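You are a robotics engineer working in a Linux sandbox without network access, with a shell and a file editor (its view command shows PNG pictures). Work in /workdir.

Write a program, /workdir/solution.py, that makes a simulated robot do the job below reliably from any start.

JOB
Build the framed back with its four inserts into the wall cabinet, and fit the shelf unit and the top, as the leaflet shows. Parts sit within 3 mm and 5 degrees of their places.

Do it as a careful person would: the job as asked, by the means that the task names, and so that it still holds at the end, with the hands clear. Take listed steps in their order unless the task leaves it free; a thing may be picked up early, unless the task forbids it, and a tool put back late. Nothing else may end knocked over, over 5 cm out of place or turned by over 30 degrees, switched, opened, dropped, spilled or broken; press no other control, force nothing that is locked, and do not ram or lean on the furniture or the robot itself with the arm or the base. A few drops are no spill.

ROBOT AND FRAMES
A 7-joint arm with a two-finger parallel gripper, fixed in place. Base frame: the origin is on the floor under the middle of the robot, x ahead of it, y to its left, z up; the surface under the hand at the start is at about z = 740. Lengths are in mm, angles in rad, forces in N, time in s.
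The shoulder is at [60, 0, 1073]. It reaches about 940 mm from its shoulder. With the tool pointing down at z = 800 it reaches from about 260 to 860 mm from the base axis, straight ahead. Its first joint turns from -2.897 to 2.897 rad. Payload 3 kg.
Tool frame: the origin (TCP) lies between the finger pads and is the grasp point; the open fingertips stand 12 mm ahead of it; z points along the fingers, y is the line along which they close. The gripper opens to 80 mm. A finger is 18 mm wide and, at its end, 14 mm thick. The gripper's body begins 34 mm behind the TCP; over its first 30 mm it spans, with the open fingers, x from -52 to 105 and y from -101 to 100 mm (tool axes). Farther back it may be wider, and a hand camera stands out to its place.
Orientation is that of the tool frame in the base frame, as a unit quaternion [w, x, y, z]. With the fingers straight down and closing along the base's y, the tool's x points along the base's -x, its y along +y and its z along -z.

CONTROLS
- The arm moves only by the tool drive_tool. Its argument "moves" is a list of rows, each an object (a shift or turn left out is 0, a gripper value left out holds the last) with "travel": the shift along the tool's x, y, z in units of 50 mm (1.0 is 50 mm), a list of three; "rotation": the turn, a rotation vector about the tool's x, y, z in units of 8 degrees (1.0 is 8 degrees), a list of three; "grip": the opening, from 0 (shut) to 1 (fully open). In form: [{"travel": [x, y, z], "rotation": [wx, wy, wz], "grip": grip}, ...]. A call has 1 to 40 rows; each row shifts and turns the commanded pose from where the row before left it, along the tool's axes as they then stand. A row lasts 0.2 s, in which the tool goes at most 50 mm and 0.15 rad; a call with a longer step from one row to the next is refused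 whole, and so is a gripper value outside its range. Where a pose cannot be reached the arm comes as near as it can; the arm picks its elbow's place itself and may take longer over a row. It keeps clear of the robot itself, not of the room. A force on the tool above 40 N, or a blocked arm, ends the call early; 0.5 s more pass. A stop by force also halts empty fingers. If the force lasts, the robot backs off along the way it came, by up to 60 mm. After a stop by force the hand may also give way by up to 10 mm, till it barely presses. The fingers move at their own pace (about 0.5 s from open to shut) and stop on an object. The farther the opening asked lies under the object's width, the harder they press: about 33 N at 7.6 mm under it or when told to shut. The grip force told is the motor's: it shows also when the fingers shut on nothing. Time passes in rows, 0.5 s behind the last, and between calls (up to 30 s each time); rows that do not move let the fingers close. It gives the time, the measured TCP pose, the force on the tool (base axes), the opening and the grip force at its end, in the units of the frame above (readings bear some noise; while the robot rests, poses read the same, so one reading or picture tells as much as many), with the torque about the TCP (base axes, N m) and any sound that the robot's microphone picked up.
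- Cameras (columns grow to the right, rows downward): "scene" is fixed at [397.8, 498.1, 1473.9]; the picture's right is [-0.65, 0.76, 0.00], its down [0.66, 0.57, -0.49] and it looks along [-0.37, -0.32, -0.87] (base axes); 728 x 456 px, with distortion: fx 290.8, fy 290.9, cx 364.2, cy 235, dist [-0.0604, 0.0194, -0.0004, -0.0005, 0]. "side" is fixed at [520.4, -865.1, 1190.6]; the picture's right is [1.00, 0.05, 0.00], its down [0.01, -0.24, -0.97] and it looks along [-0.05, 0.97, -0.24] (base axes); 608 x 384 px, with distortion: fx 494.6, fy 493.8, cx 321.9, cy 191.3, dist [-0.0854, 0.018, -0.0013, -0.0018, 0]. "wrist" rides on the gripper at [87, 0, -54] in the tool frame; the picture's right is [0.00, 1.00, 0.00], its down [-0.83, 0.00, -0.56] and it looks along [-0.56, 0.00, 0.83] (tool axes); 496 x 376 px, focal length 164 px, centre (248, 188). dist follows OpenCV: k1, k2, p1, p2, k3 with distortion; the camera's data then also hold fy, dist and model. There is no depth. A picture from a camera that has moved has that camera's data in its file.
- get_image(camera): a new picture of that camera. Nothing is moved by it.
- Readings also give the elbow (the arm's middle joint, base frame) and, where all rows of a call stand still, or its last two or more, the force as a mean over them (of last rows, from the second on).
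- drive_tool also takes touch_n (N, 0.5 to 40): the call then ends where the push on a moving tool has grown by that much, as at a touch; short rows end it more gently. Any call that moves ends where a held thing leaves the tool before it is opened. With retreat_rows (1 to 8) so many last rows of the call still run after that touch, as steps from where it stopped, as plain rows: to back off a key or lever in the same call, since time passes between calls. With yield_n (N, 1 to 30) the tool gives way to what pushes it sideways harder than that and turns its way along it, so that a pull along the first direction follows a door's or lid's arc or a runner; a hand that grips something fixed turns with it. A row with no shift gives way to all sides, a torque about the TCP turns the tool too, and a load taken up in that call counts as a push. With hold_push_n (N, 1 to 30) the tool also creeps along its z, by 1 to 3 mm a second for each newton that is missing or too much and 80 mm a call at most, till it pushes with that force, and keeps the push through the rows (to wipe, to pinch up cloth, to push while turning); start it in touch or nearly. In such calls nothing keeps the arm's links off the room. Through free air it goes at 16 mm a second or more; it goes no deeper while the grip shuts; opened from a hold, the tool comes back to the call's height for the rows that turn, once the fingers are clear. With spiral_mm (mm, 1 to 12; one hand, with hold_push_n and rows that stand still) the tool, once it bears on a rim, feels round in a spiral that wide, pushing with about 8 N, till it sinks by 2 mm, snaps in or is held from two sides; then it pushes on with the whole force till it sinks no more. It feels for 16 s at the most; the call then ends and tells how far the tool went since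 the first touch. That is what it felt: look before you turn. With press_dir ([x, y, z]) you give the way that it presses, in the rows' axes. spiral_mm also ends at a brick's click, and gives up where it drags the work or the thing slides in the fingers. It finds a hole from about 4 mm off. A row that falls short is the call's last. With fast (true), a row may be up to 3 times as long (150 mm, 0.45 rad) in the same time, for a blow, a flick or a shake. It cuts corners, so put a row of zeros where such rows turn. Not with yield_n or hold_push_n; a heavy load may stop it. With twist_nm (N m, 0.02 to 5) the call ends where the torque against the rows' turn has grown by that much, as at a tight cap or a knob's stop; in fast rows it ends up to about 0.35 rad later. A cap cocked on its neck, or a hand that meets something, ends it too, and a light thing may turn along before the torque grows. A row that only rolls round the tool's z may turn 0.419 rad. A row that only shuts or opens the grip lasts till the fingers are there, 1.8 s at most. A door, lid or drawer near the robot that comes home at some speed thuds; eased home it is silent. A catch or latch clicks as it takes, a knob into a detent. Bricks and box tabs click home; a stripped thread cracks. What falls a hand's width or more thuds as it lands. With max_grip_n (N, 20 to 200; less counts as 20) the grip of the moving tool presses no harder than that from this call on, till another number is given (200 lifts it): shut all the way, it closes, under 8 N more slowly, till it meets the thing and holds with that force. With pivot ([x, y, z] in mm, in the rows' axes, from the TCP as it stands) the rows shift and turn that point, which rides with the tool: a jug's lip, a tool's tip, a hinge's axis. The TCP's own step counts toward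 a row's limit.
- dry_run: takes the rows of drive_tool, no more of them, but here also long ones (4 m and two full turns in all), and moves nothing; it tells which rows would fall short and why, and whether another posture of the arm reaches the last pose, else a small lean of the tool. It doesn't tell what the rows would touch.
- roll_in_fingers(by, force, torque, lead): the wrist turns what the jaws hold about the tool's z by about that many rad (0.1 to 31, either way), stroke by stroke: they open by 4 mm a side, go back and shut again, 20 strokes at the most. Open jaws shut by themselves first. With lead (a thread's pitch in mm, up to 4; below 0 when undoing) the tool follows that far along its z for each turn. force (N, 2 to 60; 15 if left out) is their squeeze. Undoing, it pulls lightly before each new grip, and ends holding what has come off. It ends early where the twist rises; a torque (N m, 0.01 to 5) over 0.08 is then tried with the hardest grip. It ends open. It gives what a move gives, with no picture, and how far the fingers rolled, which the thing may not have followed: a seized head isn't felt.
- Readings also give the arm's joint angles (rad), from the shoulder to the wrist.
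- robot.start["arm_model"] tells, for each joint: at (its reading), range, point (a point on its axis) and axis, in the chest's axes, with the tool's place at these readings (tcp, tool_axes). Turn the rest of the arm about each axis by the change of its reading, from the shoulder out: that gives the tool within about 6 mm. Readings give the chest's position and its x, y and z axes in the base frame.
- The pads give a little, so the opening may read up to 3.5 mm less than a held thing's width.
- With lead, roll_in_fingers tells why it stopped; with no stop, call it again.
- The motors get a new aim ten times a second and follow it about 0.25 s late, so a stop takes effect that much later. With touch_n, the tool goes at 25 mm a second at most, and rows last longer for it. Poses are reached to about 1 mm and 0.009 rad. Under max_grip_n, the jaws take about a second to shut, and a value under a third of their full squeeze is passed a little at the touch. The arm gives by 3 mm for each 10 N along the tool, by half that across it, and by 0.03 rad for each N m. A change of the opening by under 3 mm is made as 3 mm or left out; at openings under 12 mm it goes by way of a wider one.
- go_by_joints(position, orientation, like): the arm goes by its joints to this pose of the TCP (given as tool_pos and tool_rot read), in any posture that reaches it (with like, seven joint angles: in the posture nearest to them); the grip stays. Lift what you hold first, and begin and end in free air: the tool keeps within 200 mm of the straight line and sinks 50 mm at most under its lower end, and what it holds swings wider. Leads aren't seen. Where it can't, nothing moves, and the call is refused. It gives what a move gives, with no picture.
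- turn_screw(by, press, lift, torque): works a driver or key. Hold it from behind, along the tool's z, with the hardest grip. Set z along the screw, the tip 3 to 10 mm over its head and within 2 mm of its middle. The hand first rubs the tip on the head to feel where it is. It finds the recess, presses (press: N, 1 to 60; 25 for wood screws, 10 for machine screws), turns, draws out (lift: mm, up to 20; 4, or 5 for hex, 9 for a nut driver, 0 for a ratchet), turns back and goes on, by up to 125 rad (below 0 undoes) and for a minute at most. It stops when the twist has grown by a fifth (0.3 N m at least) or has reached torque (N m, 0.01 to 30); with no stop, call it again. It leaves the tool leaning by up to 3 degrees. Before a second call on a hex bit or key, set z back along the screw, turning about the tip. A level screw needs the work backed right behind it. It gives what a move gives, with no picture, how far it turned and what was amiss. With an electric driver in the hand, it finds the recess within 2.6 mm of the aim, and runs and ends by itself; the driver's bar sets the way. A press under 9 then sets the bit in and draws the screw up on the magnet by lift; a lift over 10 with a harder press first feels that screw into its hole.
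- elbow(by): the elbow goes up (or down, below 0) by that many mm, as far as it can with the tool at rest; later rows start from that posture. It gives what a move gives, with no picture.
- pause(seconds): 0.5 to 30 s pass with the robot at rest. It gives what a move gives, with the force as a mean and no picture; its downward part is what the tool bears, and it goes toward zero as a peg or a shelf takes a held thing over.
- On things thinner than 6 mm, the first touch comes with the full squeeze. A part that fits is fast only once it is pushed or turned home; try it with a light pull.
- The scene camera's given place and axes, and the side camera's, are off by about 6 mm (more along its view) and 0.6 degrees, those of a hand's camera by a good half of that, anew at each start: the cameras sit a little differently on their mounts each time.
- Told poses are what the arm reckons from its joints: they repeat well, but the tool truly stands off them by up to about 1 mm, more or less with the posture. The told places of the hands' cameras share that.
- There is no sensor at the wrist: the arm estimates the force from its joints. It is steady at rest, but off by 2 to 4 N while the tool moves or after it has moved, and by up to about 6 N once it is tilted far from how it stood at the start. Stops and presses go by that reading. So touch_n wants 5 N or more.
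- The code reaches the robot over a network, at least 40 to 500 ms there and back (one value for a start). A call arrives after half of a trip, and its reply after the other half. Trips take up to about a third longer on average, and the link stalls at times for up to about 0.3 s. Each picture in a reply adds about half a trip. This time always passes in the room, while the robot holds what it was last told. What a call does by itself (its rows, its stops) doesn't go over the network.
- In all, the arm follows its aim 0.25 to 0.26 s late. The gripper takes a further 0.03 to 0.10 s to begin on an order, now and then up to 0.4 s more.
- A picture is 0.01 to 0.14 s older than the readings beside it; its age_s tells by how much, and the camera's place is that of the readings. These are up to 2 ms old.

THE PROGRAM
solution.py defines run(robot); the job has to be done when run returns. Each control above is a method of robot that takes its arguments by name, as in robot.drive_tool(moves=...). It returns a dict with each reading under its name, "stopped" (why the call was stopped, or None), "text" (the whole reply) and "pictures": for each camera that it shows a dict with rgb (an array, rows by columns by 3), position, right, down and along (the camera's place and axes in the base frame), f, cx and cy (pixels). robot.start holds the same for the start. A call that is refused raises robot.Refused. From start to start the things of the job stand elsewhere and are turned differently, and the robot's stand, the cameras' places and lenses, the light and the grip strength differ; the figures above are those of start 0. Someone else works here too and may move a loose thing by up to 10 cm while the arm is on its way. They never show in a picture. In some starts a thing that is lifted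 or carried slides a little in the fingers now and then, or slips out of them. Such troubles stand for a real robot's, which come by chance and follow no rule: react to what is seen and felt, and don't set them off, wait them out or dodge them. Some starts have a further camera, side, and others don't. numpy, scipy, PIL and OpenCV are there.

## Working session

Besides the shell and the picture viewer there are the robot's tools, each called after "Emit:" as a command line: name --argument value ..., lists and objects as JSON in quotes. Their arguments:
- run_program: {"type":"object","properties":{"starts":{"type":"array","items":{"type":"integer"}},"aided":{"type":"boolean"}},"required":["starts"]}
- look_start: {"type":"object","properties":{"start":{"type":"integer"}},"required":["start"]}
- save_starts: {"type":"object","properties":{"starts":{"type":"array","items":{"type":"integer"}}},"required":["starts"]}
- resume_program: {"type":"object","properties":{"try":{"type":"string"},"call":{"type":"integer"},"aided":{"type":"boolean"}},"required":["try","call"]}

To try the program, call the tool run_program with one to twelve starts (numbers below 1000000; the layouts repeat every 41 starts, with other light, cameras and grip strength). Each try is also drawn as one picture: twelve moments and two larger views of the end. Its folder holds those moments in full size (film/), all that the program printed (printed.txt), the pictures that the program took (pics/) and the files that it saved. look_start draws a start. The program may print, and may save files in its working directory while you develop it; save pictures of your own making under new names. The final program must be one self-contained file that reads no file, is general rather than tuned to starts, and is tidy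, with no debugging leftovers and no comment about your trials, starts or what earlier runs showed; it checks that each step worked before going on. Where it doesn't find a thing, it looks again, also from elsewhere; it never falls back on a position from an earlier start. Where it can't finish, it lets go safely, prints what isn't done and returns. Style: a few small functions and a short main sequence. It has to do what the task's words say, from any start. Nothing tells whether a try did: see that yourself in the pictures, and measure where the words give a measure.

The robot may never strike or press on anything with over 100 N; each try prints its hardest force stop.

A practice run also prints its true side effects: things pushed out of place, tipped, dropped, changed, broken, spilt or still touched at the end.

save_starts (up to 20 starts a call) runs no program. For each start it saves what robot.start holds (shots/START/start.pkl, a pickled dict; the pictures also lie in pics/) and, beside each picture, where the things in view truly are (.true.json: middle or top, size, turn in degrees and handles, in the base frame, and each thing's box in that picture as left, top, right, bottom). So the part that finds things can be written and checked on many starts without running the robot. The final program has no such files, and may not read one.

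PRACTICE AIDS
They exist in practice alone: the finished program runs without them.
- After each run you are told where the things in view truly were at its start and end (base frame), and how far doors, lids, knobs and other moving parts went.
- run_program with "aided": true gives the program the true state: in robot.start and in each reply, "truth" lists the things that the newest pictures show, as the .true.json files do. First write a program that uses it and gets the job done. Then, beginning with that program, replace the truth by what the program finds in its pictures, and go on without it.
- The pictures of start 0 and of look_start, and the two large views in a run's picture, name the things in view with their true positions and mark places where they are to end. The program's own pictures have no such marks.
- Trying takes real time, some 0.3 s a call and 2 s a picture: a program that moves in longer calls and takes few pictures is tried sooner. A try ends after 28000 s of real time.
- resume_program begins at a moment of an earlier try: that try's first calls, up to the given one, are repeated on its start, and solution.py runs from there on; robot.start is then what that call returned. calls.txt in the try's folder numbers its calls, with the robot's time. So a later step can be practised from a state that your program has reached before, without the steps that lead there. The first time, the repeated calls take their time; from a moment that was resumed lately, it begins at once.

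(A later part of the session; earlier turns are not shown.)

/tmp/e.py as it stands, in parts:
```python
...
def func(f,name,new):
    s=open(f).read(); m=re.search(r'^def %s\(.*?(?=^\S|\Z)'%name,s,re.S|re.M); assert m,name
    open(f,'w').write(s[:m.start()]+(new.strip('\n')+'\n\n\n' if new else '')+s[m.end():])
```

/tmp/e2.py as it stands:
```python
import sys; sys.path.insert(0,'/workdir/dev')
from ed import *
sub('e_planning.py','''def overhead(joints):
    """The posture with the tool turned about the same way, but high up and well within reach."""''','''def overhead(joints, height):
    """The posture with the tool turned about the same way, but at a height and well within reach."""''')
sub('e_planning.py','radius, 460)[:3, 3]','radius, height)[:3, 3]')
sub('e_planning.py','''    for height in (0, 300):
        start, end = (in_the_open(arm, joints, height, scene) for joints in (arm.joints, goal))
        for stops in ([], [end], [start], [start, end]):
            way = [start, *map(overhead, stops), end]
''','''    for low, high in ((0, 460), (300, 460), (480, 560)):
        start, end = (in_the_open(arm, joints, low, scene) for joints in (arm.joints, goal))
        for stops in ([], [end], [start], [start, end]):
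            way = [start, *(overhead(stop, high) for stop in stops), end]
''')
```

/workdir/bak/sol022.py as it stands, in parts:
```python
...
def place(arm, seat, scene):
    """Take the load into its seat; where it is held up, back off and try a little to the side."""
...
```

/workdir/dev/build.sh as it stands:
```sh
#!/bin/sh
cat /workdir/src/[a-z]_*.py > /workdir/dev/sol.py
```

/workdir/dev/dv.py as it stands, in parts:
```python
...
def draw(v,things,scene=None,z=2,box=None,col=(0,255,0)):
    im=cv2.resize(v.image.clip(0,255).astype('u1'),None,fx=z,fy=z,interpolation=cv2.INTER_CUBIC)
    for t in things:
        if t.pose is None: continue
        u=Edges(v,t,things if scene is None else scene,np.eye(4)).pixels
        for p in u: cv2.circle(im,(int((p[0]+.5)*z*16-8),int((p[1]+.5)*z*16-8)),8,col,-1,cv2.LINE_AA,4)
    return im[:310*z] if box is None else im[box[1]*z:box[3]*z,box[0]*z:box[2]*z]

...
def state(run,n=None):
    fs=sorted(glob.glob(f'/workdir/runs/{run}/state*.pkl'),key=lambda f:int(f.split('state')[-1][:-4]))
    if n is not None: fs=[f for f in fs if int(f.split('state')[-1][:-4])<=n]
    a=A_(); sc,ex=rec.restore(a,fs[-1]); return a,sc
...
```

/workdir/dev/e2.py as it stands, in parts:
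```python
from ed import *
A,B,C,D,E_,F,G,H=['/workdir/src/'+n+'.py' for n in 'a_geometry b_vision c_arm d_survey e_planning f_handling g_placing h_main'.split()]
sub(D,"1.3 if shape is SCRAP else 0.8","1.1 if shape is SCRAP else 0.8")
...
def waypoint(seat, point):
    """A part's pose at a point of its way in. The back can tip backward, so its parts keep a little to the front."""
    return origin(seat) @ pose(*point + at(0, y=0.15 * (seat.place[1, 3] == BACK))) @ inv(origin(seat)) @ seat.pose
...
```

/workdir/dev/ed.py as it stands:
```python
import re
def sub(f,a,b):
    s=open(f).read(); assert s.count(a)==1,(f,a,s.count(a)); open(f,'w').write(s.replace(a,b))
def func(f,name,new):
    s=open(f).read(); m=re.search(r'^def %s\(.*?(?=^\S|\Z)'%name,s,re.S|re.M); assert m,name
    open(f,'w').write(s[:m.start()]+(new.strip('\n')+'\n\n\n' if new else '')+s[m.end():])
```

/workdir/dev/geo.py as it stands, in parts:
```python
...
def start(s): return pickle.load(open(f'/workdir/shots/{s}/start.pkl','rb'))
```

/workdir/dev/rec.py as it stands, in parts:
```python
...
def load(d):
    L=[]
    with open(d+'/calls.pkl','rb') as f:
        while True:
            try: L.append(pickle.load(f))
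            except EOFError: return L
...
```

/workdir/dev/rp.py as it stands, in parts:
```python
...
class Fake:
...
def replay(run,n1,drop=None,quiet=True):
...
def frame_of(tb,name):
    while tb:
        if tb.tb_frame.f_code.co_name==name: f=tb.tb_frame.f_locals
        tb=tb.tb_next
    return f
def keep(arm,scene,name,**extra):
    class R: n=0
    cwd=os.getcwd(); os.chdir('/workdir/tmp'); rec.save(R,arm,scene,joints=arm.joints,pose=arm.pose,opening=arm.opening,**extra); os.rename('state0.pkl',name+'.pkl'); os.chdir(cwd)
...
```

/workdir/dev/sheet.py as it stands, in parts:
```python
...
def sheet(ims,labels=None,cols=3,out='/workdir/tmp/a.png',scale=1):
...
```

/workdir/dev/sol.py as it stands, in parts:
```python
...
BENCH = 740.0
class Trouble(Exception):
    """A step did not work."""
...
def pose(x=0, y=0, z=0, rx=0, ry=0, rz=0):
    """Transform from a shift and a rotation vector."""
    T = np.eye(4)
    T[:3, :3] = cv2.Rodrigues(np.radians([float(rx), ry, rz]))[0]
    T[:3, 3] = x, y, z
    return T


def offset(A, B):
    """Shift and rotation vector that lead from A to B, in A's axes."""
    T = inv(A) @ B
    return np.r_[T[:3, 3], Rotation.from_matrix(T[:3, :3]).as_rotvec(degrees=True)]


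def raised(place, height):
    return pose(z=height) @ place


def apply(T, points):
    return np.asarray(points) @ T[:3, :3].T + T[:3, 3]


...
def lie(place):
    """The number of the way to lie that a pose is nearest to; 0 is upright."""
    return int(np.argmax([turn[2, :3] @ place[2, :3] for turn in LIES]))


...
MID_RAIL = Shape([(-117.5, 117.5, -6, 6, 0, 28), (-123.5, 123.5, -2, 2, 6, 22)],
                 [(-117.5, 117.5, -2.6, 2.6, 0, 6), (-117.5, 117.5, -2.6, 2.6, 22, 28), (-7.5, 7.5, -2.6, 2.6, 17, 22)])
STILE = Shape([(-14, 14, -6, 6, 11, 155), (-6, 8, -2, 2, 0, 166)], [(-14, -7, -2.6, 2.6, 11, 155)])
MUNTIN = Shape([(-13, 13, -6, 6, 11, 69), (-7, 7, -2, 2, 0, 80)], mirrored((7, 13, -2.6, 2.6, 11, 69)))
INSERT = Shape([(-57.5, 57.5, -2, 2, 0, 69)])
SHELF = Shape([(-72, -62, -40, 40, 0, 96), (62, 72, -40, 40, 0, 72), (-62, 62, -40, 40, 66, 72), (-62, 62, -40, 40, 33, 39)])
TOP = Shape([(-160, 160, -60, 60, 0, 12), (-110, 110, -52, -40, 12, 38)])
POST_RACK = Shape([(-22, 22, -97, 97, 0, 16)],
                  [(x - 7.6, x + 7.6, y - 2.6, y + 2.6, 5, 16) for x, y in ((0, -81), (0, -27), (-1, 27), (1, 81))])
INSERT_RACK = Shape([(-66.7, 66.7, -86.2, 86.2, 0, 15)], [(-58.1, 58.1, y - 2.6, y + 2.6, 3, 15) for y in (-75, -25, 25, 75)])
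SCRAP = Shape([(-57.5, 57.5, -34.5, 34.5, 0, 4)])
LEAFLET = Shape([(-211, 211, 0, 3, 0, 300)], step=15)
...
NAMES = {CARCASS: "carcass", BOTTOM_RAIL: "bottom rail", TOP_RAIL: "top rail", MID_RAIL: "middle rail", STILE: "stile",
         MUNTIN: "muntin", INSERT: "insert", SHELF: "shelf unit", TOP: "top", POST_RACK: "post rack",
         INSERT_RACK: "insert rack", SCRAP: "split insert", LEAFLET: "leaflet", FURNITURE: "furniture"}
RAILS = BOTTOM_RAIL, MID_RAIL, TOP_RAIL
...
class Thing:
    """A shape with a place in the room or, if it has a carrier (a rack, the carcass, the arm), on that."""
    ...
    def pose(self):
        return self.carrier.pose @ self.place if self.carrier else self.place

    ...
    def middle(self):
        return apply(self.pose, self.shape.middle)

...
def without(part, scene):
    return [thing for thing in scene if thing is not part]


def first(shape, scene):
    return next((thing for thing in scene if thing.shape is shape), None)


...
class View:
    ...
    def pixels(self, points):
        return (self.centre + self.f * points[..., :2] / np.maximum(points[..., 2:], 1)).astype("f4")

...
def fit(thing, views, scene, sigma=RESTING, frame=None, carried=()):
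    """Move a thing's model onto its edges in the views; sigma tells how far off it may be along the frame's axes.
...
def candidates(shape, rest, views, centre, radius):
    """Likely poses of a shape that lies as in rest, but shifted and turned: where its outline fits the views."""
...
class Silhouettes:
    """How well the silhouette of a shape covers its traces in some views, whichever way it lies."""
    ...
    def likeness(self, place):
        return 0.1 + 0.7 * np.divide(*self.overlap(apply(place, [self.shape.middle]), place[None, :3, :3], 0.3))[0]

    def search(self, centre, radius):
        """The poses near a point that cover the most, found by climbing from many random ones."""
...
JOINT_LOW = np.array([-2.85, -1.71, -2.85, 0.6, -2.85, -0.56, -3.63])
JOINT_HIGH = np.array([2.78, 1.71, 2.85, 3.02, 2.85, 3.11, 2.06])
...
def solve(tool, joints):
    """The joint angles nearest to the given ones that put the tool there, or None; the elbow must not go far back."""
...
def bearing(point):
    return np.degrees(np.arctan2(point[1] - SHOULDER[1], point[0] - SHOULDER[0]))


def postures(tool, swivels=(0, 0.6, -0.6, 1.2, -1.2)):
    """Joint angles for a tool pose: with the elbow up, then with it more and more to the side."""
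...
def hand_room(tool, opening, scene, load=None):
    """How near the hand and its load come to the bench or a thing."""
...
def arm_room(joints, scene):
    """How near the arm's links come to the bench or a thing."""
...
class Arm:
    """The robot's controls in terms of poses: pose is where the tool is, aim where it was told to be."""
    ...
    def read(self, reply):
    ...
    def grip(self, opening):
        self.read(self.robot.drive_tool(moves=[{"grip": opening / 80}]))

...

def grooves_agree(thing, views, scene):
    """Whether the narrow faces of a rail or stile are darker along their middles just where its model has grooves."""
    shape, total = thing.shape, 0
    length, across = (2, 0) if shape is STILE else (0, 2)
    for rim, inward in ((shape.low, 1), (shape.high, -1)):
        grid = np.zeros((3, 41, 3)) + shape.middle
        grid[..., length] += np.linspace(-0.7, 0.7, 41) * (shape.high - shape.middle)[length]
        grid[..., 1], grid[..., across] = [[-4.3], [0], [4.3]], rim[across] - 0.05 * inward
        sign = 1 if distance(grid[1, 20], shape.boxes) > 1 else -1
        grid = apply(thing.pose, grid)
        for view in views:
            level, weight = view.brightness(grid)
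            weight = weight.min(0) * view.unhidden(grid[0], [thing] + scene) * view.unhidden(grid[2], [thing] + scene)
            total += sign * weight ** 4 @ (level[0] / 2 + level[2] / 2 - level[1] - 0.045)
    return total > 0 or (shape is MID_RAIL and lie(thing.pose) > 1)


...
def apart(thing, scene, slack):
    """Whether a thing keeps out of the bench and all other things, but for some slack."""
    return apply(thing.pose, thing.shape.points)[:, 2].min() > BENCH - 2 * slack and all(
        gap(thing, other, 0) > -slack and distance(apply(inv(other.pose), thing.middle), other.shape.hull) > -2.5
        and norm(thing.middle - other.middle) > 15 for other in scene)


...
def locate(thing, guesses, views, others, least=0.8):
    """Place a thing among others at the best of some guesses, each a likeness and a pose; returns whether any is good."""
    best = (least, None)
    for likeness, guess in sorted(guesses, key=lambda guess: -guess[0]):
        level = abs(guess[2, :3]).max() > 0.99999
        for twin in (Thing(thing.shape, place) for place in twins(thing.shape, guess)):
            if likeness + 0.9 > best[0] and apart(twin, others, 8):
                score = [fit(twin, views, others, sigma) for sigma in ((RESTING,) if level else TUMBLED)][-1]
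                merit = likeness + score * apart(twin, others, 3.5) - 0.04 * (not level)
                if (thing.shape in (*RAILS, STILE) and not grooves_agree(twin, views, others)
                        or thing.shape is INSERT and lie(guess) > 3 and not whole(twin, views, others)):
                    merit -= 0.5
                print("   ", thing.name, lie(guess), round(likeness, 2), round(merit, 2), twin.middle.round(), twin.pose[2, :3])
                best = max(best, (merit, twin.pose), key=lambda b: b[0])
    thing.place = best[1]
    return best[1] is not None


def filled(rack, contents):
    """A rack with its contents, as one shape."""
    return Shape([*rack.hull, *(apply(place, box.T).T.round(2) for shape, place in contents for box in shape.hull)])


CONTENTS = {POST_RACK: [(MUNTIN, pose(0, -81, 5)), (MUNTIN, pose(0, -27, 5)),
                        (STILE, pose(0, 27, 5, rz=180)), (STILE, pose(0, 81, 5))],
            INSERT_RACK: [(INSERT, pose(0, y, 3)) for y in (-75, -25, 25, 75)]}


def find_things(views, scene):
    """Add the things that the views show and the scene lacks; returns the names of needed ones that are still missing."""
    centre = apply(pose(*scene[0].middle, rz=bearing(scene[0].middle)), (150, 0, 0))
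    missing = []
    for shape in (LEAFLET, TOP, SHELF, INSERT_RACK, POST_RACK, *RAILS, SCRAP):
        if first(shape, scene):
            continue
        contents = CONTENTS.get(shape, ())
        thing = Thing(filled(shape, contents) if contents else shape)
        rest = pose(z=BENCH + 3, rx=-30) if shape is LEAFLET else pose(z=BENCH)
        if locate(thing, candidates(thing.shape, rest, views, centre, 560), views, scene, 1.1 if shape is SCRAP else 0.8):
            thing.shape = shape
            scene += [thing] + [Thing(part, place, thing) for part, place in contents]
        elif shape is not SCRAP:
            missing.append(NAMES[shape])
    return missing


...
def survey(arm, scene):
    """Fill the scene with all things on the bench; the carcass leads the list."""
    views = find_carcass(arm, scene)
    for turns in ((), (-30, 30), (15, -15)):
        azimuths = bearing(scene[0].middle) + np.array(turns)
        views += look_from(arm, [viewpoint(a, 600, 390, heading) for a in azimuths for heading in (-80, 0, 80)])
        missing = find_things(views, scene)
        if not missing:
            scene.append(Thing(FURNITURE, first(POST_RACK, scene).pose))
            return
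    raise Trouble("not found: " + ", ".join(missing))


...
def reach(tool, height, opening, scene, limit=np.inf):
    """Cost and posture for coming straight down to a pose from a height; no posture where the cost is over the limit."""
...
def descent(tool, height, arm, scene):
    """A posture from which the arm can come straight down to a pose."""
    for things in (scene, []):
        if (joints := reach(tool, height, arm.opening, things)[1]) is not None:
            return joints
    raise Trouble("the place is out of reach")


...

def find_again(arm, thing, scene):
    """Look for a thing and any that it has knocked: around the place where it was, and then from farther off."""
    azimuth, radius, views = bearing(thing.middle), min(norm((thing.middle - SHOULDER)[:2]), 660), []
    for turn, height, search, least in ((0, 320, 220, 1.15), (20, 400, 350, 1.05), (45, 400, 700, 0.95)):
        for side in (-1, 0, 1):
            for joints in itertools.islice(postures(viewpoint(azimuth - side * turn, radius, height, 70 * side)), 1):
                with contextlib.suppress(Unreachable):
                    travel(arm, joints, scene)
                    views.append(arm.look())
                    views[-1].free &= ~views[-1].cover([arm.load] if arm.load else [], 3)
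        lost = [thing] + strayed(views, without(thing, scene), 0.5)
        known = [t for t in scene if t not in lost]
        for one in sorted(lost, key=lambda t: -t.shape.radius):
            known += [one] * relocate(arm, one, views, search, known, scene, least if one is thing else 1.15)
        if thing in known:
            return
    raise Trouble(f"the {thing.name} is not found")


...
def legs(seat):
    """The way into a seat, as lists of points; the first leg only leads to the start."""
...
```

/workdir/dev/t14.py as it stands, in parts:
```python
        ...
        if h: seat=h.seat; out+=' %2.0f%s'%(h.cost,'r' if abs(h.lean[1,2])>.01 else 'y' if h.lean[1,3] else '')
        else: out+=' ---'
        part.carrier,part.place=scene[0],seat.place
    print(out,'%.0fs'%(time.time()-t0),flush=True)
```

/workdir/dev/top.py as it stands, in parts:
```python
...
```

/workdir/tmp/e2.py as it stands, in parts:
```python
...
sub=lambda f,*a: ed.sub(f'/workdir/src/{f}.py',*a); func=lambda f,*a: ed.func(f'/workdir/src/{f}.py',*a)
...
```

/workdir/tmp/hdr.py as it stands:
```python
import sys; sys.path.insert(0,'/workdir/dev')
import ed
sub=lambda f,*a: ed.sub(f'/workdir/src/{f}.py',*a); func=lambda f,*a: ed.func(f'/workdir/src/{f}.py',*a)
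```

```bash
cd /workdir/dev && cat > t102.py <<'E'
from rp import *
arm,scene=replay('036_start290',10**6)
f=frame_of(arm.tb,'find_again'); views=f['views']; thing=f['thing']; known=f['known']
keep(arm,[t for t in scene if t is not thing],'s290')
a,sc=state('036_start290'); rack=first(INSERT_RACK,scene)
home=arm.home; print(home.place, home.carrier.name)
for V in (views[:3],views):
    for sig in ((RESTING,),TUMBLED):
        t=Thing(MID_RAIL,home.pose)
        s=[fit(t,V,known,x) for x in sig]; print(len(V),s,offset(home.pose,t.pose),apply(inv(rack.pose),t.middle),apart(t,known,3.5),gap(t,rack,0),Silhouettes(MID_RAIL,V,known).likeness(t.pose))
ims=[]
for v in views[:3]:
    c=v.pixels(apply(inv(v.camera),[t.middle]))[0].astype(int); box=(c[0]-70,c[1]-70,c[0]+70,c[1]+70)
    ims+=[draw(v,[Thing(MID_RAIL,home.pose)],known,z=3,box=box),draw(v,[t],known,z=3,box=box)]
sheet(ims,list(range(6)),2)
E
python3 t102.py
```

```text
== state 0
[[  0.    0.   -1.   14. ]
 [  0.    1.    0.  -25. ]
 [  1.    0.    0.  132.5]
 [  0.    0.    0.    1. ]] insert rack
3 [np.float64(0.7068580730672732)] [ 0.65 -0.47  8.13 -0.2   0.02 -0.11] [ -8.13 -25.42 133.16] True 0.0 0.3424104761867598
3 [np.float64(0.6367113814940226), np.float64(0.7071658296303682)] [ 0.67 -0.4   8.25 -0.12  0.05 -0.14] [ -8.25 -25.37 133.18] True 0.0 0.34373603794209606
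9 [np.float64(0.7124330394734382)] [ 0.39 -0.37  8.26  0.16  0.04 -0.13] [ -8.26 -25.41 132.9 ] True 0.0 0.42247376753597643
9 [np.float64(0.7156853506611133), np.float64(0.7146565347417582)] [ 0.44 -0.32  8.44  0.13  0.15 -0.15] [ -8.44 -25.35 132.98] True 0.0 0.42238394544336655trouble the middle rail is not found
```

View /workdir/tmp/a.png

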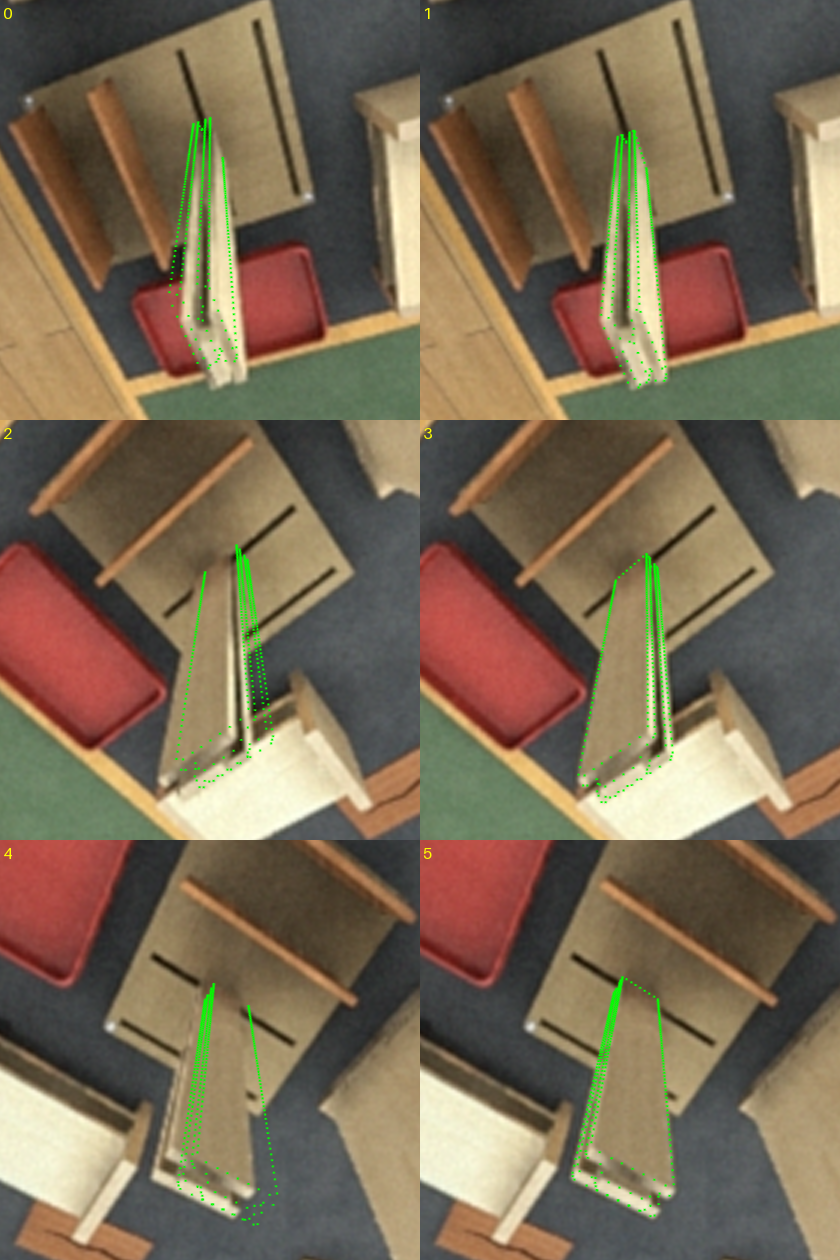

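```bash
cd /workdir && cp -r src bak/src_before037 && (cat tmp/hdr.py; cat <<'E'
sub('c_arm','''    def grip(self, opening):
        self.read(self.robot.drive_tool(moves=[{"grip": opening / 80}]))
''','''    def grip(self, opening):
        """Set the fingers, and again if a stop has halted them."""
        for _ in range(3):
            if not self.read(self.robot.drive_tool(moves=[{"grip": opening / 80}])):
                return
            self.aim = self.pose
        raise Trouble("the fingers are blocked")
''')
sub('c_arm','(0, 70, 0, 62), (0, 0, 0, 55)]','(0, 70, 0, 62), (0, -4, 0, 58)]')
sub('c_arm','''        self.pose = pose(*reply["tool_pos"])
''','''        self.pose, self.leaning = pose(*reply["tool_pos"]), "leant on" in reply["text"]
''')
sub('f_handling','''    return [(silhouettes.likeness(place), place) for place in places + silhouettes.search(thing.middle, radius)]''',
'''    places += silhouettes.search(thing.middle, radius) + [thing.pose] * bool(thing.carrier)
    return [(silhouettes.likeness(place), place) for place in places]''')
func('e_planning','reach','''def reach(tool, height, opening, scene, limit=99, start=None):
    """Cost and posture for coming straight down from a height to a pose, or to the start of a short way there.

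    There is no posture where the cost is over the limit; lack of room costs 100.
    """
    def tightness(room):
        return max(0, 12 - room) / 3 + max(0, 3 - room) * 3 + 100 * (room <= 0)

    base, near = tightness(hand_room(tool, opening, scene)), [tool] if start is None else [tool, start]
    best, tools = (limit - base, None), near + [raised(near[-1], height * share) for share in (0.5, 1)]
    for extra, joints in enumerate(postures(tool) if best[0] > 0 else ()):
        way = [joints]
        while len(way) < len(tools) and way[-1] is not None:
            way.append(solve(tools[len(way)], way[-1]))
        if way[-1] is not None:
            margin = np.minimum(way - JOINT_LOW, JOINT_HIGH - way).min()
            room = min(arm_room(q, scene) for q in way[:len(near)])
            best = min(best, (extra + tightness(room - 3) + max(0, 0.2 - margin) * 20, way[-1]), key=lambda b: b[0])
        if best[0] <= extra + 1:
            break
    return (np.inf, None) if best[1] is None else (base + best[0], best[1])
''')
func('e_planning','descent','''def descent(tool, height, arm, scene, start=None):
    """The best posture for coming down to a pose, however tight it is."""
    if (joints := reach(tool, height, arm.opening, scene, np.inf, start)[1]) is None:
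        raise Trouble("the place is out of reach")
    return joints
''')
sub('g_placing','''        joints = descent(waypoint(seat, start) @ inv(arm.load.place), height + 20, arm, scene)
''','''        grasp = inv(arm.load.place)
        joints = descent(seat.pose @ grasp, height + 20, arm, scene, waypoint(seat, start) @ grasp)
''')
E
) > tmp/e2.py; python3 tmp/e2.py && dev/build.sh; grep -n 'reach(' src/*.py | grep -v 'def reach' | cut -c1-170; python3 - <<'E'
import pickle
d=pickle.load(open('/workdir/shots/0/start.pkl','rb')) if __import__('os').path.exists('/workdir/shots/0/start.pkl') else None
print(d and list(d), d and d.get('text','')[:300])
E
```

```text
src/e_planning.py:73:    if (joints := reach(tool, height, arm.opening, scene, np.inf, start)[1]) is None:
src/e_planning.py:84:            cost, joints = reach(part.pose @ grasp @ lean, 90, opening, scene, limit - extra)
src/e_planning.py:138:            if total < limit and (total := total + reach(goal, height, ajar(width), scene, limit - total)[0]) < limit:
src/e_planning.py:156:        return reach(goal, 90, hold.opening, scene, 15)[1] is not None
src/e_planning.py:207:            if merit > best[0] and (joints := reach(start, 60, 0, scene, 12)[1]) is not None:
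src/f_handling.py:24:        if (joints := reach(pose(*point, rz=heading) @ pose(-70, 0, height) @ DOWN, 0, arm.opening, scene, 3)[1]) is not None:
src/g_placing.py:239:        cost, joints = reach(tool, 0, arm.opening, scene)
src/g_placing.py:264:        if reach(seat.pose @ inv(arm.load.place), 90, arm.opening, scene)[1] is not None:
['stopped', 'text', 'clock', 'tool_pos', 'tool_rot', 'wrist_force', 'torque', 'gripper_width', 'grip_force', 'joint angles', 'elbow', 'chest position', 'chest axes', 'pictures', 'arm_model'] clock: 0.0
tool_pos: [346.1, 340.2, 1077.2]
tool_rot: [0.0, 0.0, 1.0, 0.0]
wrist_force: [0.0, 0.0, 0.0]
torque: [0.0, 0.0, 0.0]
gripper_width: 80.1
grip_force: 0.0
joint angles: [0.869, -0.314, 0.002, 2.393, 0.0, 1.063, 0.871]
elbow: [48.0, -14.9, 1399.0]
chest position: [0.0, -0.1, 1072.9]
chest ax
```

```bash
cd /workdir && (cat tmp/hdr.py; cat <<'E'
sub('c_arm','''        self.pose, self.leaning = pose(*reply["tool_pos"]), "leant on" in reply["text"]
''','''        self.pose = pose(*reply["tool_pos"])
''')
E
) > tmp/e2.py; python3 tmp/e2.py && dev/build.sh; cd dev; python3 - <<'E'
s=open('t14.py').read()
s=s.replace("""        else: out+=' ---'
""","""        else: out+=' ---'
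        if h:
            (start,),*_=legs(seat); height=max(40,240-seat.place[2,3]-start[2])+20
            c,q=reach(seat.pose@h.grasp,height,h.width,o,np.inf,waypoint(seat,start)@h.grasp)
            out+='!!!' if q is None else '(%.0f)'%c if c>h.cost+6 else ''
""")
open('t14.py','w').write(s)
E
(python3 t14.py $(seq 0 2 39) > ../tmp/pa.txt &  python3 t14.py $(seq 1 2 39) > ../tmp/pb.txt; wait); sort -n ../tmp/pa.txt ../tmp/pb.txt
```

```text
 0: 11  4  3 |  2  9  6  5  0  0  3  2  3  1 8s
 1:  4  6  3 |  2  7  6  4  0  0  3  1  7y  1 9s
 2:  3  4  3 [mlD-70,0,0] |  2 10  4  4  5  0  1  0  4  2 21s
 3: 11  4  3 |  2  7 10  5  0  0  3  1  3  2 6s
 4: [blC0,-35,0r]  5  9  3 [mlD-35,0,-25] [tpD0,0,-25r] |  2  4  1  8 12r  0  0  0  4  9 20s
 5: [blD-70,0,0]  9  9  3 [mlD-35,0,0] |  2  1  1  7  2  0  2  1  3  1 19s
 6: [blD-35,0,0]  9  5  4 |  2  3  4  6  0  0  2  0  3  7 11s
 7: [blD-35,0,0] 10  5  3 [mlD-35,0,0] |  2  1  1  8  0  0  3  2  3  4 17s
 8: [blD-35,0,0] 11  5  3 |  2  4  6  6  0  0  3  1  3  2 16s
 9:  3  6  3 |  2  3  2 15y  0  0  0  0  3  9 8s
10: [blD70,0,0]  7  6  3 |  2  3  3  9  2  0  1  0  3  1 13s
11:  7  5  3 |  2  3  5 14  0  0  3  3  3  1 8s
12: 12  6  3 |  2  3  4 13  0  0  1  0  3  1 7s
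13: 11  5  3 [mlD0,-35,0] [tpD-35,35,0] |  2  5  5  7y  2  0  1  0  4 12 23s
14: 11  9  7 |  2  5  6  9y  0  0  1  1  4  7 10s
15: [blD35,0,0] 11  4  3 [mlD35,0,0] [tpD0,35,0] |  2  3  4  8y  0  0  1  0  3  3 24s
16:  3  9  3 |  2  4  4  6  0  0  0  0  3  1 5s
17:  9  4  3 |  2  3  4  8  0  0  1  0  3  2 5s
18:  6  5  3 |  2  4  6  3  0  0  1  0  4  5 6s
20:  3  4  3 [mlD35,0,0] |  2 11  2  4  0  0  3  0  3  6 9s
21: [blD35,0,0]  9  5  3 |  2  5  4  6  1  0  2  0  3  3 11s
22:  5  5  3 [mlD-35,0,0] |  2  3  4  6  0  0  1  0  3  5y 11s
23: [blD0,35,0r]  5  4  3 [mlD35,0,0] [tpD0,35,0] |  2  3  2  6  0  0  1  0  3  3 18s
24: [blC70,0,0]  8 12  3 |  2  5  3  6  0  0  2  0  3  1 17s
25:  5  4  3 |  2  3  7  3  0  0  3  2  3  2 5s
26: 12  4  3 [mlD35,0,0] |  2  8 14  6  0  0  3  1  3  2 10s
29: 13  4  3 [stD35,0,0r] |  2  1  1  3  0  0  1  0  4 13r 8s
30: [blD-70,0,0]  7  4  3 [stC0,0,60r] [tpD0,35,25] |  2  4  4  9  1  0  0  0  3 10 42s
31: [blG-35,110,90]  8  5  3 |  2  1  1  6  0  0  2  2  6y 12 26s
32:  4  6  6 [tpD0,35,0] |  2  2  2  4  0  0  0  2  5  2 12s
34:  9  4  3 |  2  4  4  3  0  0  1  0  3  2 5s
35:  7  5  3 [stG35,0,25r] [tpD-35,70,25r] |  2  7 10  3  9  0  3  1  4  8 25s
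36: [blD-35,0,0]  8  5  3 |  2  3  2  3  0  0  0  0 12 14 16s
37: ---  3 20(119) [mlD-70,0,0] [tlG35,-160,90r] |  3  1  4  5  0  0  4 18  9  1 74s
38:  7  4  3 [tpD0,35,0] |  2  7  8  3  0  0  1  0  3  8y 10s
39: [blD-70,0,0]  7  4  3 [mlD35,-35,0] |  2  3  3  6  1  0  1  0  4  2 19s
```

```bash
cd /workdir/dev && grep -v '#' ../runs/036_start324/log.txt | cut -c1-120 | grep -i 'rail' | head -70; cat t68.py; python3 top.py 37
```

```text
    bottom rail 0 0.52 0.66 [462. 632. 755.] [ 0. -0.  1.]
    bottom rail 0 0.46 0.52 [453. 778. 755.] [0. 0. 1.]
    bottom rail 0 0.41 -0.09 [550. 330. 756.] [-0.  0.  1.]
    bottom rail 0 0.36 0.86 [395. 579. 755.] [ 0. -0.  1.]
    bottom rail 0 0.35 0.24 [254. -62. 755.] [0. 0. 1.]
    bottom rail 0 0.34 0.33 [255. 314. 755.] [-0. -0.  1.]
    bottom rail 0 0.31 -0.19 [433. 355. 755.] [ 0. -0.  1.]
    middle rail 0 0.4 0.45 [490. 631. 754.] [0. 0. 1.]
    middle rail 0 0.37 0.42 [481. 785. 753.] [-0.  0.  1.]
    middle rail 0 0.32 0.32 [255. 286. 754.] [-0. -0.  1.]
    middle rail 0 0.32 0.23 [254. -58. 754.] [0. 0. 1.]
    middle rail 0 0.31 -0.19 [549. 301. 755.] [0. 0. 1.]
    middle rail 0 0.29 -0.05 [435. 375. 754.] [0. 0. 1.]
    top rail 0 0.52 1.33 [462. 632. 755.] [ 0. -0.  1.]
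    top rail 0 0.47 1.1 [454. 778. 754.] [0. 0. 1.]
    middle rail 0 0.38 0.42 [481. 785. 754.] [-0.  0.  1.]
    middle rail 0 0.32 -0.18 [549. 301. 755.] [-0.  0.  1.]
    middle rail 0 0.23 0.07 [361. 751. 754.] [-0.  0.  1.]
    middle rail 0 0.23 0.28 [254. 290. 753.] [ 0. -0.  1.]
    middle rail 0 0.38 0.47 [481. 785. 754.] [ 0. -0.  1.]
    middle rail 0 0.33 -0.17 [549. 304. 755.] [-0.  0.  1.]
    middle rail 0 0.23 0.13 [360. 751. 754.] [-0.  0.  1.]
    middle rail 0 0.23 -0.14 [435. 375. 753.] [0. 0. 1.]
Not done, as not found: middle rail. Still to fit: bottom rail, stile, stile, muntin, insert, insert, middle rail, shelf
from rp import *
for run in sys.argv[1:]:
    fs=sorted(int(f.split('state')[-1][:-4]) for f in glob.glob(f'/workdir/runs/{run}/state*.pkl'))
    if not fs: continue
    a,old=state(run,fs[0]); r=Fake(run,0,fs[0]+50); arm=Arm(r); scene=[]; t0=time.time(); o=io.StringIO(); msg=''
    with contextlib.redirect_stdout(o):
        try: survey(arm,scene)
        except End: msg='END'
        except Trouble as t: msg=str(t)
    out=[]
    for t in old:
        if t.carrier: continue
        n=first(t.shape,scene)
        if n is None: out.append(t.name+' MISSING'); continue
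        d=offset(t.pose,n.pose); d[5]=(d[5]+90)%180-90 if t.shape in SYMMETRIC else d[5]
        if norm(d[:3])>1.5 or norm(d[3:])>1: out.append(f'{t.name} {d.round(1)}')
    out+=[t.name+' NEW' for t in scene if not first(t.shape,old)]
    L=o.getvalue().split('\n'); m=lambda nm:sorted((float(l.split('[')[0].split()[-1]) for l in L if l.strip().startswith(nm+' ') and l.split('[')[0].split()[-4]!='rack'+'x'),reverse=True)[:2]
    print(run,r.n,fs[0],msg,'%.0fs'%(time.time()-t0),'scrap',m('split insert'),out,flush=True)
```

View /workdir/tmp/a.png

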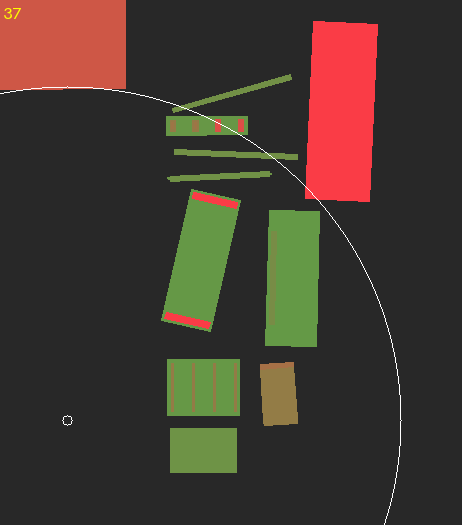

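```bash
cd /workdir && (cat tmp/hdr.py; cat <<'E'
func('d_survey','find_things','''def find_things(views, scene):
    """Add the things that the views show and the scene lacks. The rails look much alike, so clear matches go first."""
    centre = apply(pose(*scene[0].middle, rz=bearing(scene[0].middle)), (150, 0, 0))
    for shapes, least in (((LEAFLET, TOP, SHELF, *CONTENTS), 0.8), (RAILS, 1.15), (RAILS, 0.8), ((SCRAP,), 1.1)):
        for shape in (shape for shape in shapes if not first(shape, scene)):
            contents = CONTENTS.get(shape, ())
            thing = Thing(filled(shape, contents) if contents else shape)
            rest = pose(z=BENCH + 3, rx=-30) if shape is LEAFLET else pose(z=BENCH)
            if locate(thing, candidates(thing.shape, rest, views, centre, 560), views, scene, least):
                thing.shape = shape
                scene += [thing] + [Thing(part, place, thing) for part, place in contents]
''')
sub('d_survey','''CONTENTS = {POST_RACK: [(MUNTIN, pose(0, -81, 5)), (MUNTIN, pose(0, -27, 5)),
                        (STILE, pose(0, 27, 5, rz=180)), (STILE, pose(0, 81, 5))],
            INSERT_RACK: [(INSERT, pose(0, y, 3)) for y in (-75, -25, 25, 75)]}
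''','''CONTENTS = {INSERT_RACK: [(INSERT, pose(0, y, 3)) for y in (-75, -25, 25, 75)],
            POST_RACK: [(MUNTIN, pose(0, -81, 5)), (MUNTIN, pose(0, -27, 5)),
                        (STILE, pose(0, 27, 5, rz=180)), (STILE, pose(0, 81, 5))]}
''')
sub('d_survey','''        missing = find_things(views, scene)
''','''        find_things(views, scene)
        missing = [NAMES[shape] for shape in (LEAFLET, TOP, SHELF, *CONTENTS, *RAILS) if not first(shape, scene)]
''')
sub('d_survey','''    return total > 0 or (shape is MID_RAIL''','''    print("    groove %.2f" % total)
    return total > 0 or (shape is MID_RAIL''')
E
) > tmp/e2.py; python3 tmp/e2.py && dev/build.sh; cd dev; cat > t103.py <<'E'
from rp import *
r=Fake(sys.argv[1],0,200); arm=Arm(r); scene=[]
try: survey(arm,scene)
except End: print('END')
except Trouble as t: print(t)
print(r.n,[(t.name,t.middle.round()) for t in scene if t.shape in RAILS])
E
python3 t103.py 036_start324 | grep -B1 'rail' | grep -v '^--' | paste - - | cut -c1-130 | awk '{ if ($0 ~ /77[0-9]\.|78[0-9]\.|5[78][0-9]\. 75|63[0-9]\. 75/ || NR>60) print}'
```

```text
    groove -0.93	    bottom rail 0 0.52 0.66 [462. 632. 755.] [ 0. -0.  1.]
    groove -0.15	    bottom rail 0 0.46 0.52 [453. 778. 755.] [0. 0. 1.]
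    groove 0.59	    bottom rail 0 0.36 0.86 [395. 579. 755.] [ 0. -0.  1.]
    groove 0.47	    middle rail 0 0.43 1.13 [423. 580. 754.] [ 0. -0.  1.]
    groove -0.89	    middle rail 0 0.4 0.45 [490. 631. 754.] [0. 0. 1.]
    groove -0.15	    middle rail 0 0.37 0.42 [481. 785. 753.] [-0.  0.  1.]
    groove 0.94	    top rail 0 0.52 1.32 [462. 632. 755.] [ 0. -0.  1.]
    groove 0.22	    top rail 0 0.47 1.1 [454. 778. 754.] [0. 0. 1.]
    groove -0.15	    bottom rail 0 0.46 0.52 [453. 778. 755.] [0. 0. 1.]
    groove 0.59	    bottom rail 0 0.36 0.86 [395. 579. 755.] [ 0. -0.  1.]
    groove -0.15	    middle rail 0 0.37 0.42 [481. 785. 753.] [-0.  0.  1.]
    groove -0.43	    middle rail 0 0.38 0.42 [481. 785. 754.] [-0.  0.  1.]
    groove -0.43	    middle rail 0 0.38 0.42 [481. 785. 754.] [-0.  0.  1.]
    groove -0.67	    middle rail 0 0.38 0.47 [481. 785. 754.] [ 0. -0.  1.]
    groove -0.67	    middle rail 0 0.38 0.47 [481. 785. 754.] [ 0. -0.  1.]
```

```bash
cd /workdir && (cat tmp/hdr.py; cat <<'E'
func('d_survey','find_things','''def find_rails(views, centre, scene):
    """The three rails, or none. They look much alike, so their places are chosen together."""
    options = [], [], []
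    for shape, found in zip(RAILS, options):
        for likeness, guess in candidates(shape, pose(z=BENCH), views, centre, 560):
            if apart(rail := Thing(shape, guess), scene, 8):
                merit, evidence = likeness + fit(rail, views, scene) * apart(rail, scene, 3.5), grooves(rail, views, scene)
                print("    option", rail.name, "%.2f %.2f %.2f" % (likeness, merit, evidence), rail.middle.round())
                if merit > (0.8 if evidence > 0 else 0.92):
                    found.append((merit + np.clip(evidence, -2, 2) / 7, rail))
    trios = sorted(itertools.product(*options), key=lambda trio: -sum(merit for merit, _ in trio))
    trios = ([rail for _, rail in trio] for trio in trios)
    return next((rails for rails in trios if all(apart(rail, without(rail, rails), 3.5) for rail in rails)), [])


def find_things(views, scene):
    """Add the things that the views show and the scene lacks."""
    centre = apply(pose(*scene[0].middle, rz=bearing(scene[0].middle)), (150, 0, 0))
    for shape in (LEAFLET, TOP, SHELF, *CONTENTS, *RAILS[:1], SCRAP):
        if shape in RAILS and not first(shape, scene):
            scene += find_rails(views, centre, scene)
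        elif not first(shape, scene):
            contents = CONTENTS.get(shape, ())
            thing = Thing(filled(shape, contents) if contents else shape)
            rest = pose(z=BENCH + 3, rx=-30) if shape is LEAFLET else pose(z=BENCH)
            if locate(thing, candidates(thing.shape, rest, views, centre, 560), views, scene, 1.1 if shape is SCRAP else 0.8):
                thing.shape = shape
                scene += [thing] + [Thing(part, place, thing) for part, place in contents]
''')
sub('d_survey','''    print("    groove %.2f" % total)
    return total > 0 or (shape is MID_RAIL and lie(thing.pose) > 1)''','''    return total''')
sub('d_survey','''def grooves_agree(thing, views, scene):
    """Whether the narrow faces of a rail or stile are darker along their middles just where its model has grooves."""''',
'''def grooves(thing, views, scene):
    """Above 0 if the narrow faces of a rail or stile are darker along their middles just where its model has grooves."""''')
sub('d_survey','''                if (thing.shape in (*RAILS, STILE) and not grooves_agree(twin, views, others)
''','''                grooved = thing.shape in (*RAILS, STILE) and not (thing.shape is MID_RAIL and lie(twin.pose) > 1)
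                if (grooved and grooves(twin, views, others) <= 0
''')
E
) > tmp/e2.py; python3 tmp/e2.py && dev/build.sh; cd dev; cat > t104.py <<'E'
from rp import *
for run in sys.argv[1:]:
    fs=sorted(int(f.split('state')[-1][:-4]) for f in glob.glob(f'/workdir/runs/{run}/state*.pkl'))
    try: a,old=state(run,fs[0]); old=[t for t in old if t.shape in RAILS]
    except Exception: old=[]
    r=Fake(run,0,80); arm=Arm(r); scene=[]; o=io.StringIO(); msg=''
    with contextlib.redirect_stdout(o):
        try: survey(arm,scene)
        except End: msg='END'
        except Trouble as t: msg=str(t)
    own=[];other=[];spur=[]
    for l in o.getvalue().split('\n'):
        if 'option' not in l: continue
        w=l.replace('[',' ').replace(']',' ').split(); nm=' '.join(w[1:3]); lk,m,ev,x,y=map(float,w[3:8])
        ref=old or [t for t in scene if t.shape in RAILS]
        near=[t for t in ref if abs(apply(inv(t.pose),(x,y,750))[1])<8 and norm(t.middle[:2]-(x,y))<60]
        (spur if not near else own if near[0].name==nm else other).append((m,ev,nm[0]))
    bad=[t.name for t in old if not first(t.shape,scene) or norm(first(t.shape,scene).middle-t.middle)>1.5]
    print(run,r.n,fs[:1],msg,bad,'own',own,'spur',sorted(spur)[-2:],flush=True)
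E
(python3 t104.py $(cd ../runs; ls -d 036* 033*) > ../tmp/pa.txt &  python3 t104.py $(cd ../runs; ls -d 035* 031* 032*) > ../tmp/pb.txt; wait); cat ../tmp/pa.txt ../tmp/pb.txt | tr -d "'," 
```

```text
033_start205 28 [28]  [] own [(1.47 5.44 b) (1.37 4.45 m) (1.58 0.78 t)] spur [(0.85 -0.93 b) (1.01 0.54 t)]
033_start206 28 [28]  [] own [(1.33 1.26 b) (1.26 1.4 m) (1.49 1.27 t)] spur [(0.83 0.67 t) (0.86 0.81 m)]
033_start207 28 [28]  [] own [(1.37 2.75 b) (1.29 2.9 m) (1.52 0.61 t)] spur [(0.97 0.67 b) (1.0 0.33 m)]
033_start210 28 [28]  [] own [(1.41 2.72 b) (1.23 2.0 m) (1.5 1.56 t)] spur [(0.82 2.09 m) (0.86 0.72 t)]
033_start211 28 [28]  [] own [(1.42 2.93 b) (1.26 2.47 m) (1.6 1.21 t)] spur [(0.84 -0.71 m) (0.88 0.12 b)]
033_start213 28 [28]  [] own [(1.43 4.39 b) (1.41 4.59 m) (1.59 1.16 t)] spur [(0.85 -0.26 m) (0.95 0.7 t)]
033_start215 28 [28]  [] own [(1.42 3.31 b) (1.29 3.07 m) (1.57 0.83 t)] spur [(0.81 -0.38 m) (0.85 -0.32 b)]
033_start217 28 [28]  [] own [(1.48 7.06 b) (1.35 5.67 m) (1.55 0.72 t)] spur [(0.93 -2.86 t) (0.96 0.46 t)]
033_start220 28 [28]  [] own [(1.41 2.76 b) (1.27 2.39 m) (1.52 1.47 t)] spur [(0.84 -0.68 m) (0.87 -0.68 b)]
033_start221 28 [28]  [] own [(1.46 14.09 b) (1.2 1.74 m) (1.47 1.62 t)] spur [(0.82 0.19 t) (0.86 9.96 m)]
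033_start223 28 [28]  [] own [(1.38 3.04 b) (1.3 2.49 m) (1.58 1.5 t)] spur [(0.86 0.07 m) (0.93 0.12 b)]
033_start224 28 [28]  [] own [(1.39 3.53 b) (1.35 2.49 m) (1.58 1.55 t)] spur [(1.0 -0.5 t) (1.02 0.86 b)]
036_start290 28 [28]  [] own [(1.46 2.5 b) (1.22 2.34 m) (1.51 1.21 t)] spur [(0.71 0.98 t) (1.0 1.5 b)]
036_start291 28 [28]  [] own [(1.36 1.37 b) (1.3 1.62 m) (1.49 1.19 t)] spur [(0.89 -0.04 b) (0.99 0.6 t)]
036_start299 28 [28]  [] own [(1.48 6.1 b) (1.41 5.56 m) (1.57 1.07 t)] spur [(0.98 -2.85 t) (1.04 0.68 t)]
036_start305 28 [28]  [] own [(1.23 0.98 b) (1.16 0.37 m) (1.44 2.21 t)] spur [(0.87 -0.09 b) (0.89 -0.02 b)]
036_start307 28 [28]  [] own [(1.47 5.92 b) (1.26 1.17 m) (1.51 1.3 t)] spur [(0.89 0.13 b) (0.89 0.2 m)]
036_start313 28 [28]  [] own [(1.46 4.44 b) (1.33 3.97 m) (1.55 1.01 t)] spur [(0.9 0.0 m) (0.91 0.75 t)]
036_start319 28 [28]  [] own [(1.47 5.93 b) (1.4 4.75 m) (1.55 1.15 t)] spur [(0.79 0.14 m) (0.94 0.94 t)]
036_start321 28 [28]  [] own [(1.48 6.93 b) (1.34 2.94 m) (1.58 0.56 t)] spur [(0.94 0.32 b) (1.02 0.32 t)]
036_start323 28 [28]  [] own [(1.37 1.13 b) (1.31 2.46 m) (1.48 1.11 t)] spur [(0.91 -0.14 b) (0.91 0.05 m)]
036_start324 28 [65]  [bottom rail] own [(0.86 0.59 b) (1.32 0.94 t)] spur [(1.02 -0.15 b) (1.1 0.22 t)]
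036_start325 28 [28]  [] own [(1.47 4.89 b) (1.37 1.85 m) (1.62 0.91 t)] spur [(0.96 0.28 b) (0.99 0.51 t)]
036_start326 28 [28]  [] own [(1.46 5.56 b) (1.37 5.35 m) (1.56 0.33 t)] spur [(0.94 0.09 m) (0.97 0.23 b)]
031_start0 28 [28]  [] own [(1.35 2.06 b) (1.19 1.55 m) (1.53 1.64 t)] spur [(0.88 -0.68 b) (0.96 0.92 t)]
031_start1 28 [28]  [] own [(1.48 9.31 b) (1.44 8.42 m) (1.63 0.39 t)] spur [(0.95 0.35 b) (0.96 0.33 t)]
031_start2 28 [28]  [] own [(1.36 7.94 b) (1.32 6.3 m) (1.57 0.2 t)] spur [(1.02 0.44 m) (1.07 -0.01 b)]
031_start3 28 [28]  [] own [(1.47 5.43 b) (1.37 4.49 m) (1.51 0.2 t)] spur [(0.83 0.43 t) (0.88 -0.26 m)]
031_start4 28 [28]  [] own [(1.36 2.07 b) (1.32 2.36 m) (1.54 1.04 t)] spur [(0.85 0.43 m) (0.94 0.03 b)]
031_start5 28 [28]  [] own [(1.47 4.68 b) (1.33 3.98 m) (1.53 0.54 t)] spur [(0.87 -0.21 m) (0.89 0.52 t)]
032_start6 28 [28]  [] own [(1.38 2.0 b) (1.22 1.54 m) (1.45 0.98 t)] spur [(0.88 -0.02 m) (0.93 0.14 b)]
032_start7 28 [28]  [] own [(1.31 1.27 b) (1.17 0.98 m) (1.46 1.17 t)] spur [(0.96 0.0 b) (0.96 0.0 m)]
032_start8 28 [28]  [] own [(1.36 1.68 b) (1.31 1.55 m) (1.54 1.4 t)] spur [(0.85 -0.23 b) (0.93 0.77 t)]
032_start9 28 [28]  [] own [(1.54 16.86 b) (1.33 2.31 m) (1.49 1.43 t)] spur [(0.86 0.05 t) (0.94 0.01 b)]
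035_start250 28 [28]  [] own [(1.27 1.1 b) (1.25 1.25 m) (1.43 0.96 t)] spur [(0.87 0.58 t) (0.9 0.08 b)]
035_start257 28 [28]  [] own [(1.45 4.01 b) (1.25 3.8 m) (1.55 0.93 t)] spur [(0.91 0.03 b) (0.92 1.72 m)]
035_start259 28 [28]  [] own [(1.4 2.62 b) (1.53 13.56 m) (1.55 0.6 t)] spur [(0.94 0.66 m) (0.95 -0.05 m)]
035_start266 28 [28]  [] own [(1.43 5.33 b) (1.25 1.32 m) (1.48 1.06 t)] spur [(0.86 0.25 m) (0.87 0.15 b)]
035_start267 28 [28]  [] own [(1.44 3.99 b) (1.32 3.84 m) (1.58 0.72 t)] spur [(0.8 0.91 t) (0.84 0.12 m)]
035_start268 28 [28]  [] own [(1.51 21.74 b) (1.35 3.52 m) (1.53 0.52 t)] spur [(0.85 -0.88 b) (0.93 -0.68 m)]
035_start269 28 [28]  [] own [(1.44 3.4 b) (1.33 2.67 m) (1.57 1.49 t)] spur [(0.85 -0.51 m) (0.86 -0.52 b)]
035_start271 28 [28]  [] own [(1.42 6.45 b) (1.36 2.74 m) (1.61 0.6 t)] spur [(0.89 -0.58 b) (0.98 0.54 t)]
035_start272 23 [23] END [] own [] spur []
035_start276 28 [28]  [] own [(1.33 1.64 b) (1.2 1.03 m) (1.4 1.18 t)] spur [(0.89 -0.27 m) (0.92 -0.18 b)]
035_start278 28 [28]  [] own [(1.5 7.02 b) (1.4 2.51 m) (1.57 1.57 t)] spur [(0.86 -0.05 m) (0.91 1.12 t)]
035_start281 28 [28]  [] own [(1.49 5.76 b) (1.41 5.51 m) (1.57 0.96 t)] spur [(0.96 0.08 b) (0.97 2.46 b)]
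```

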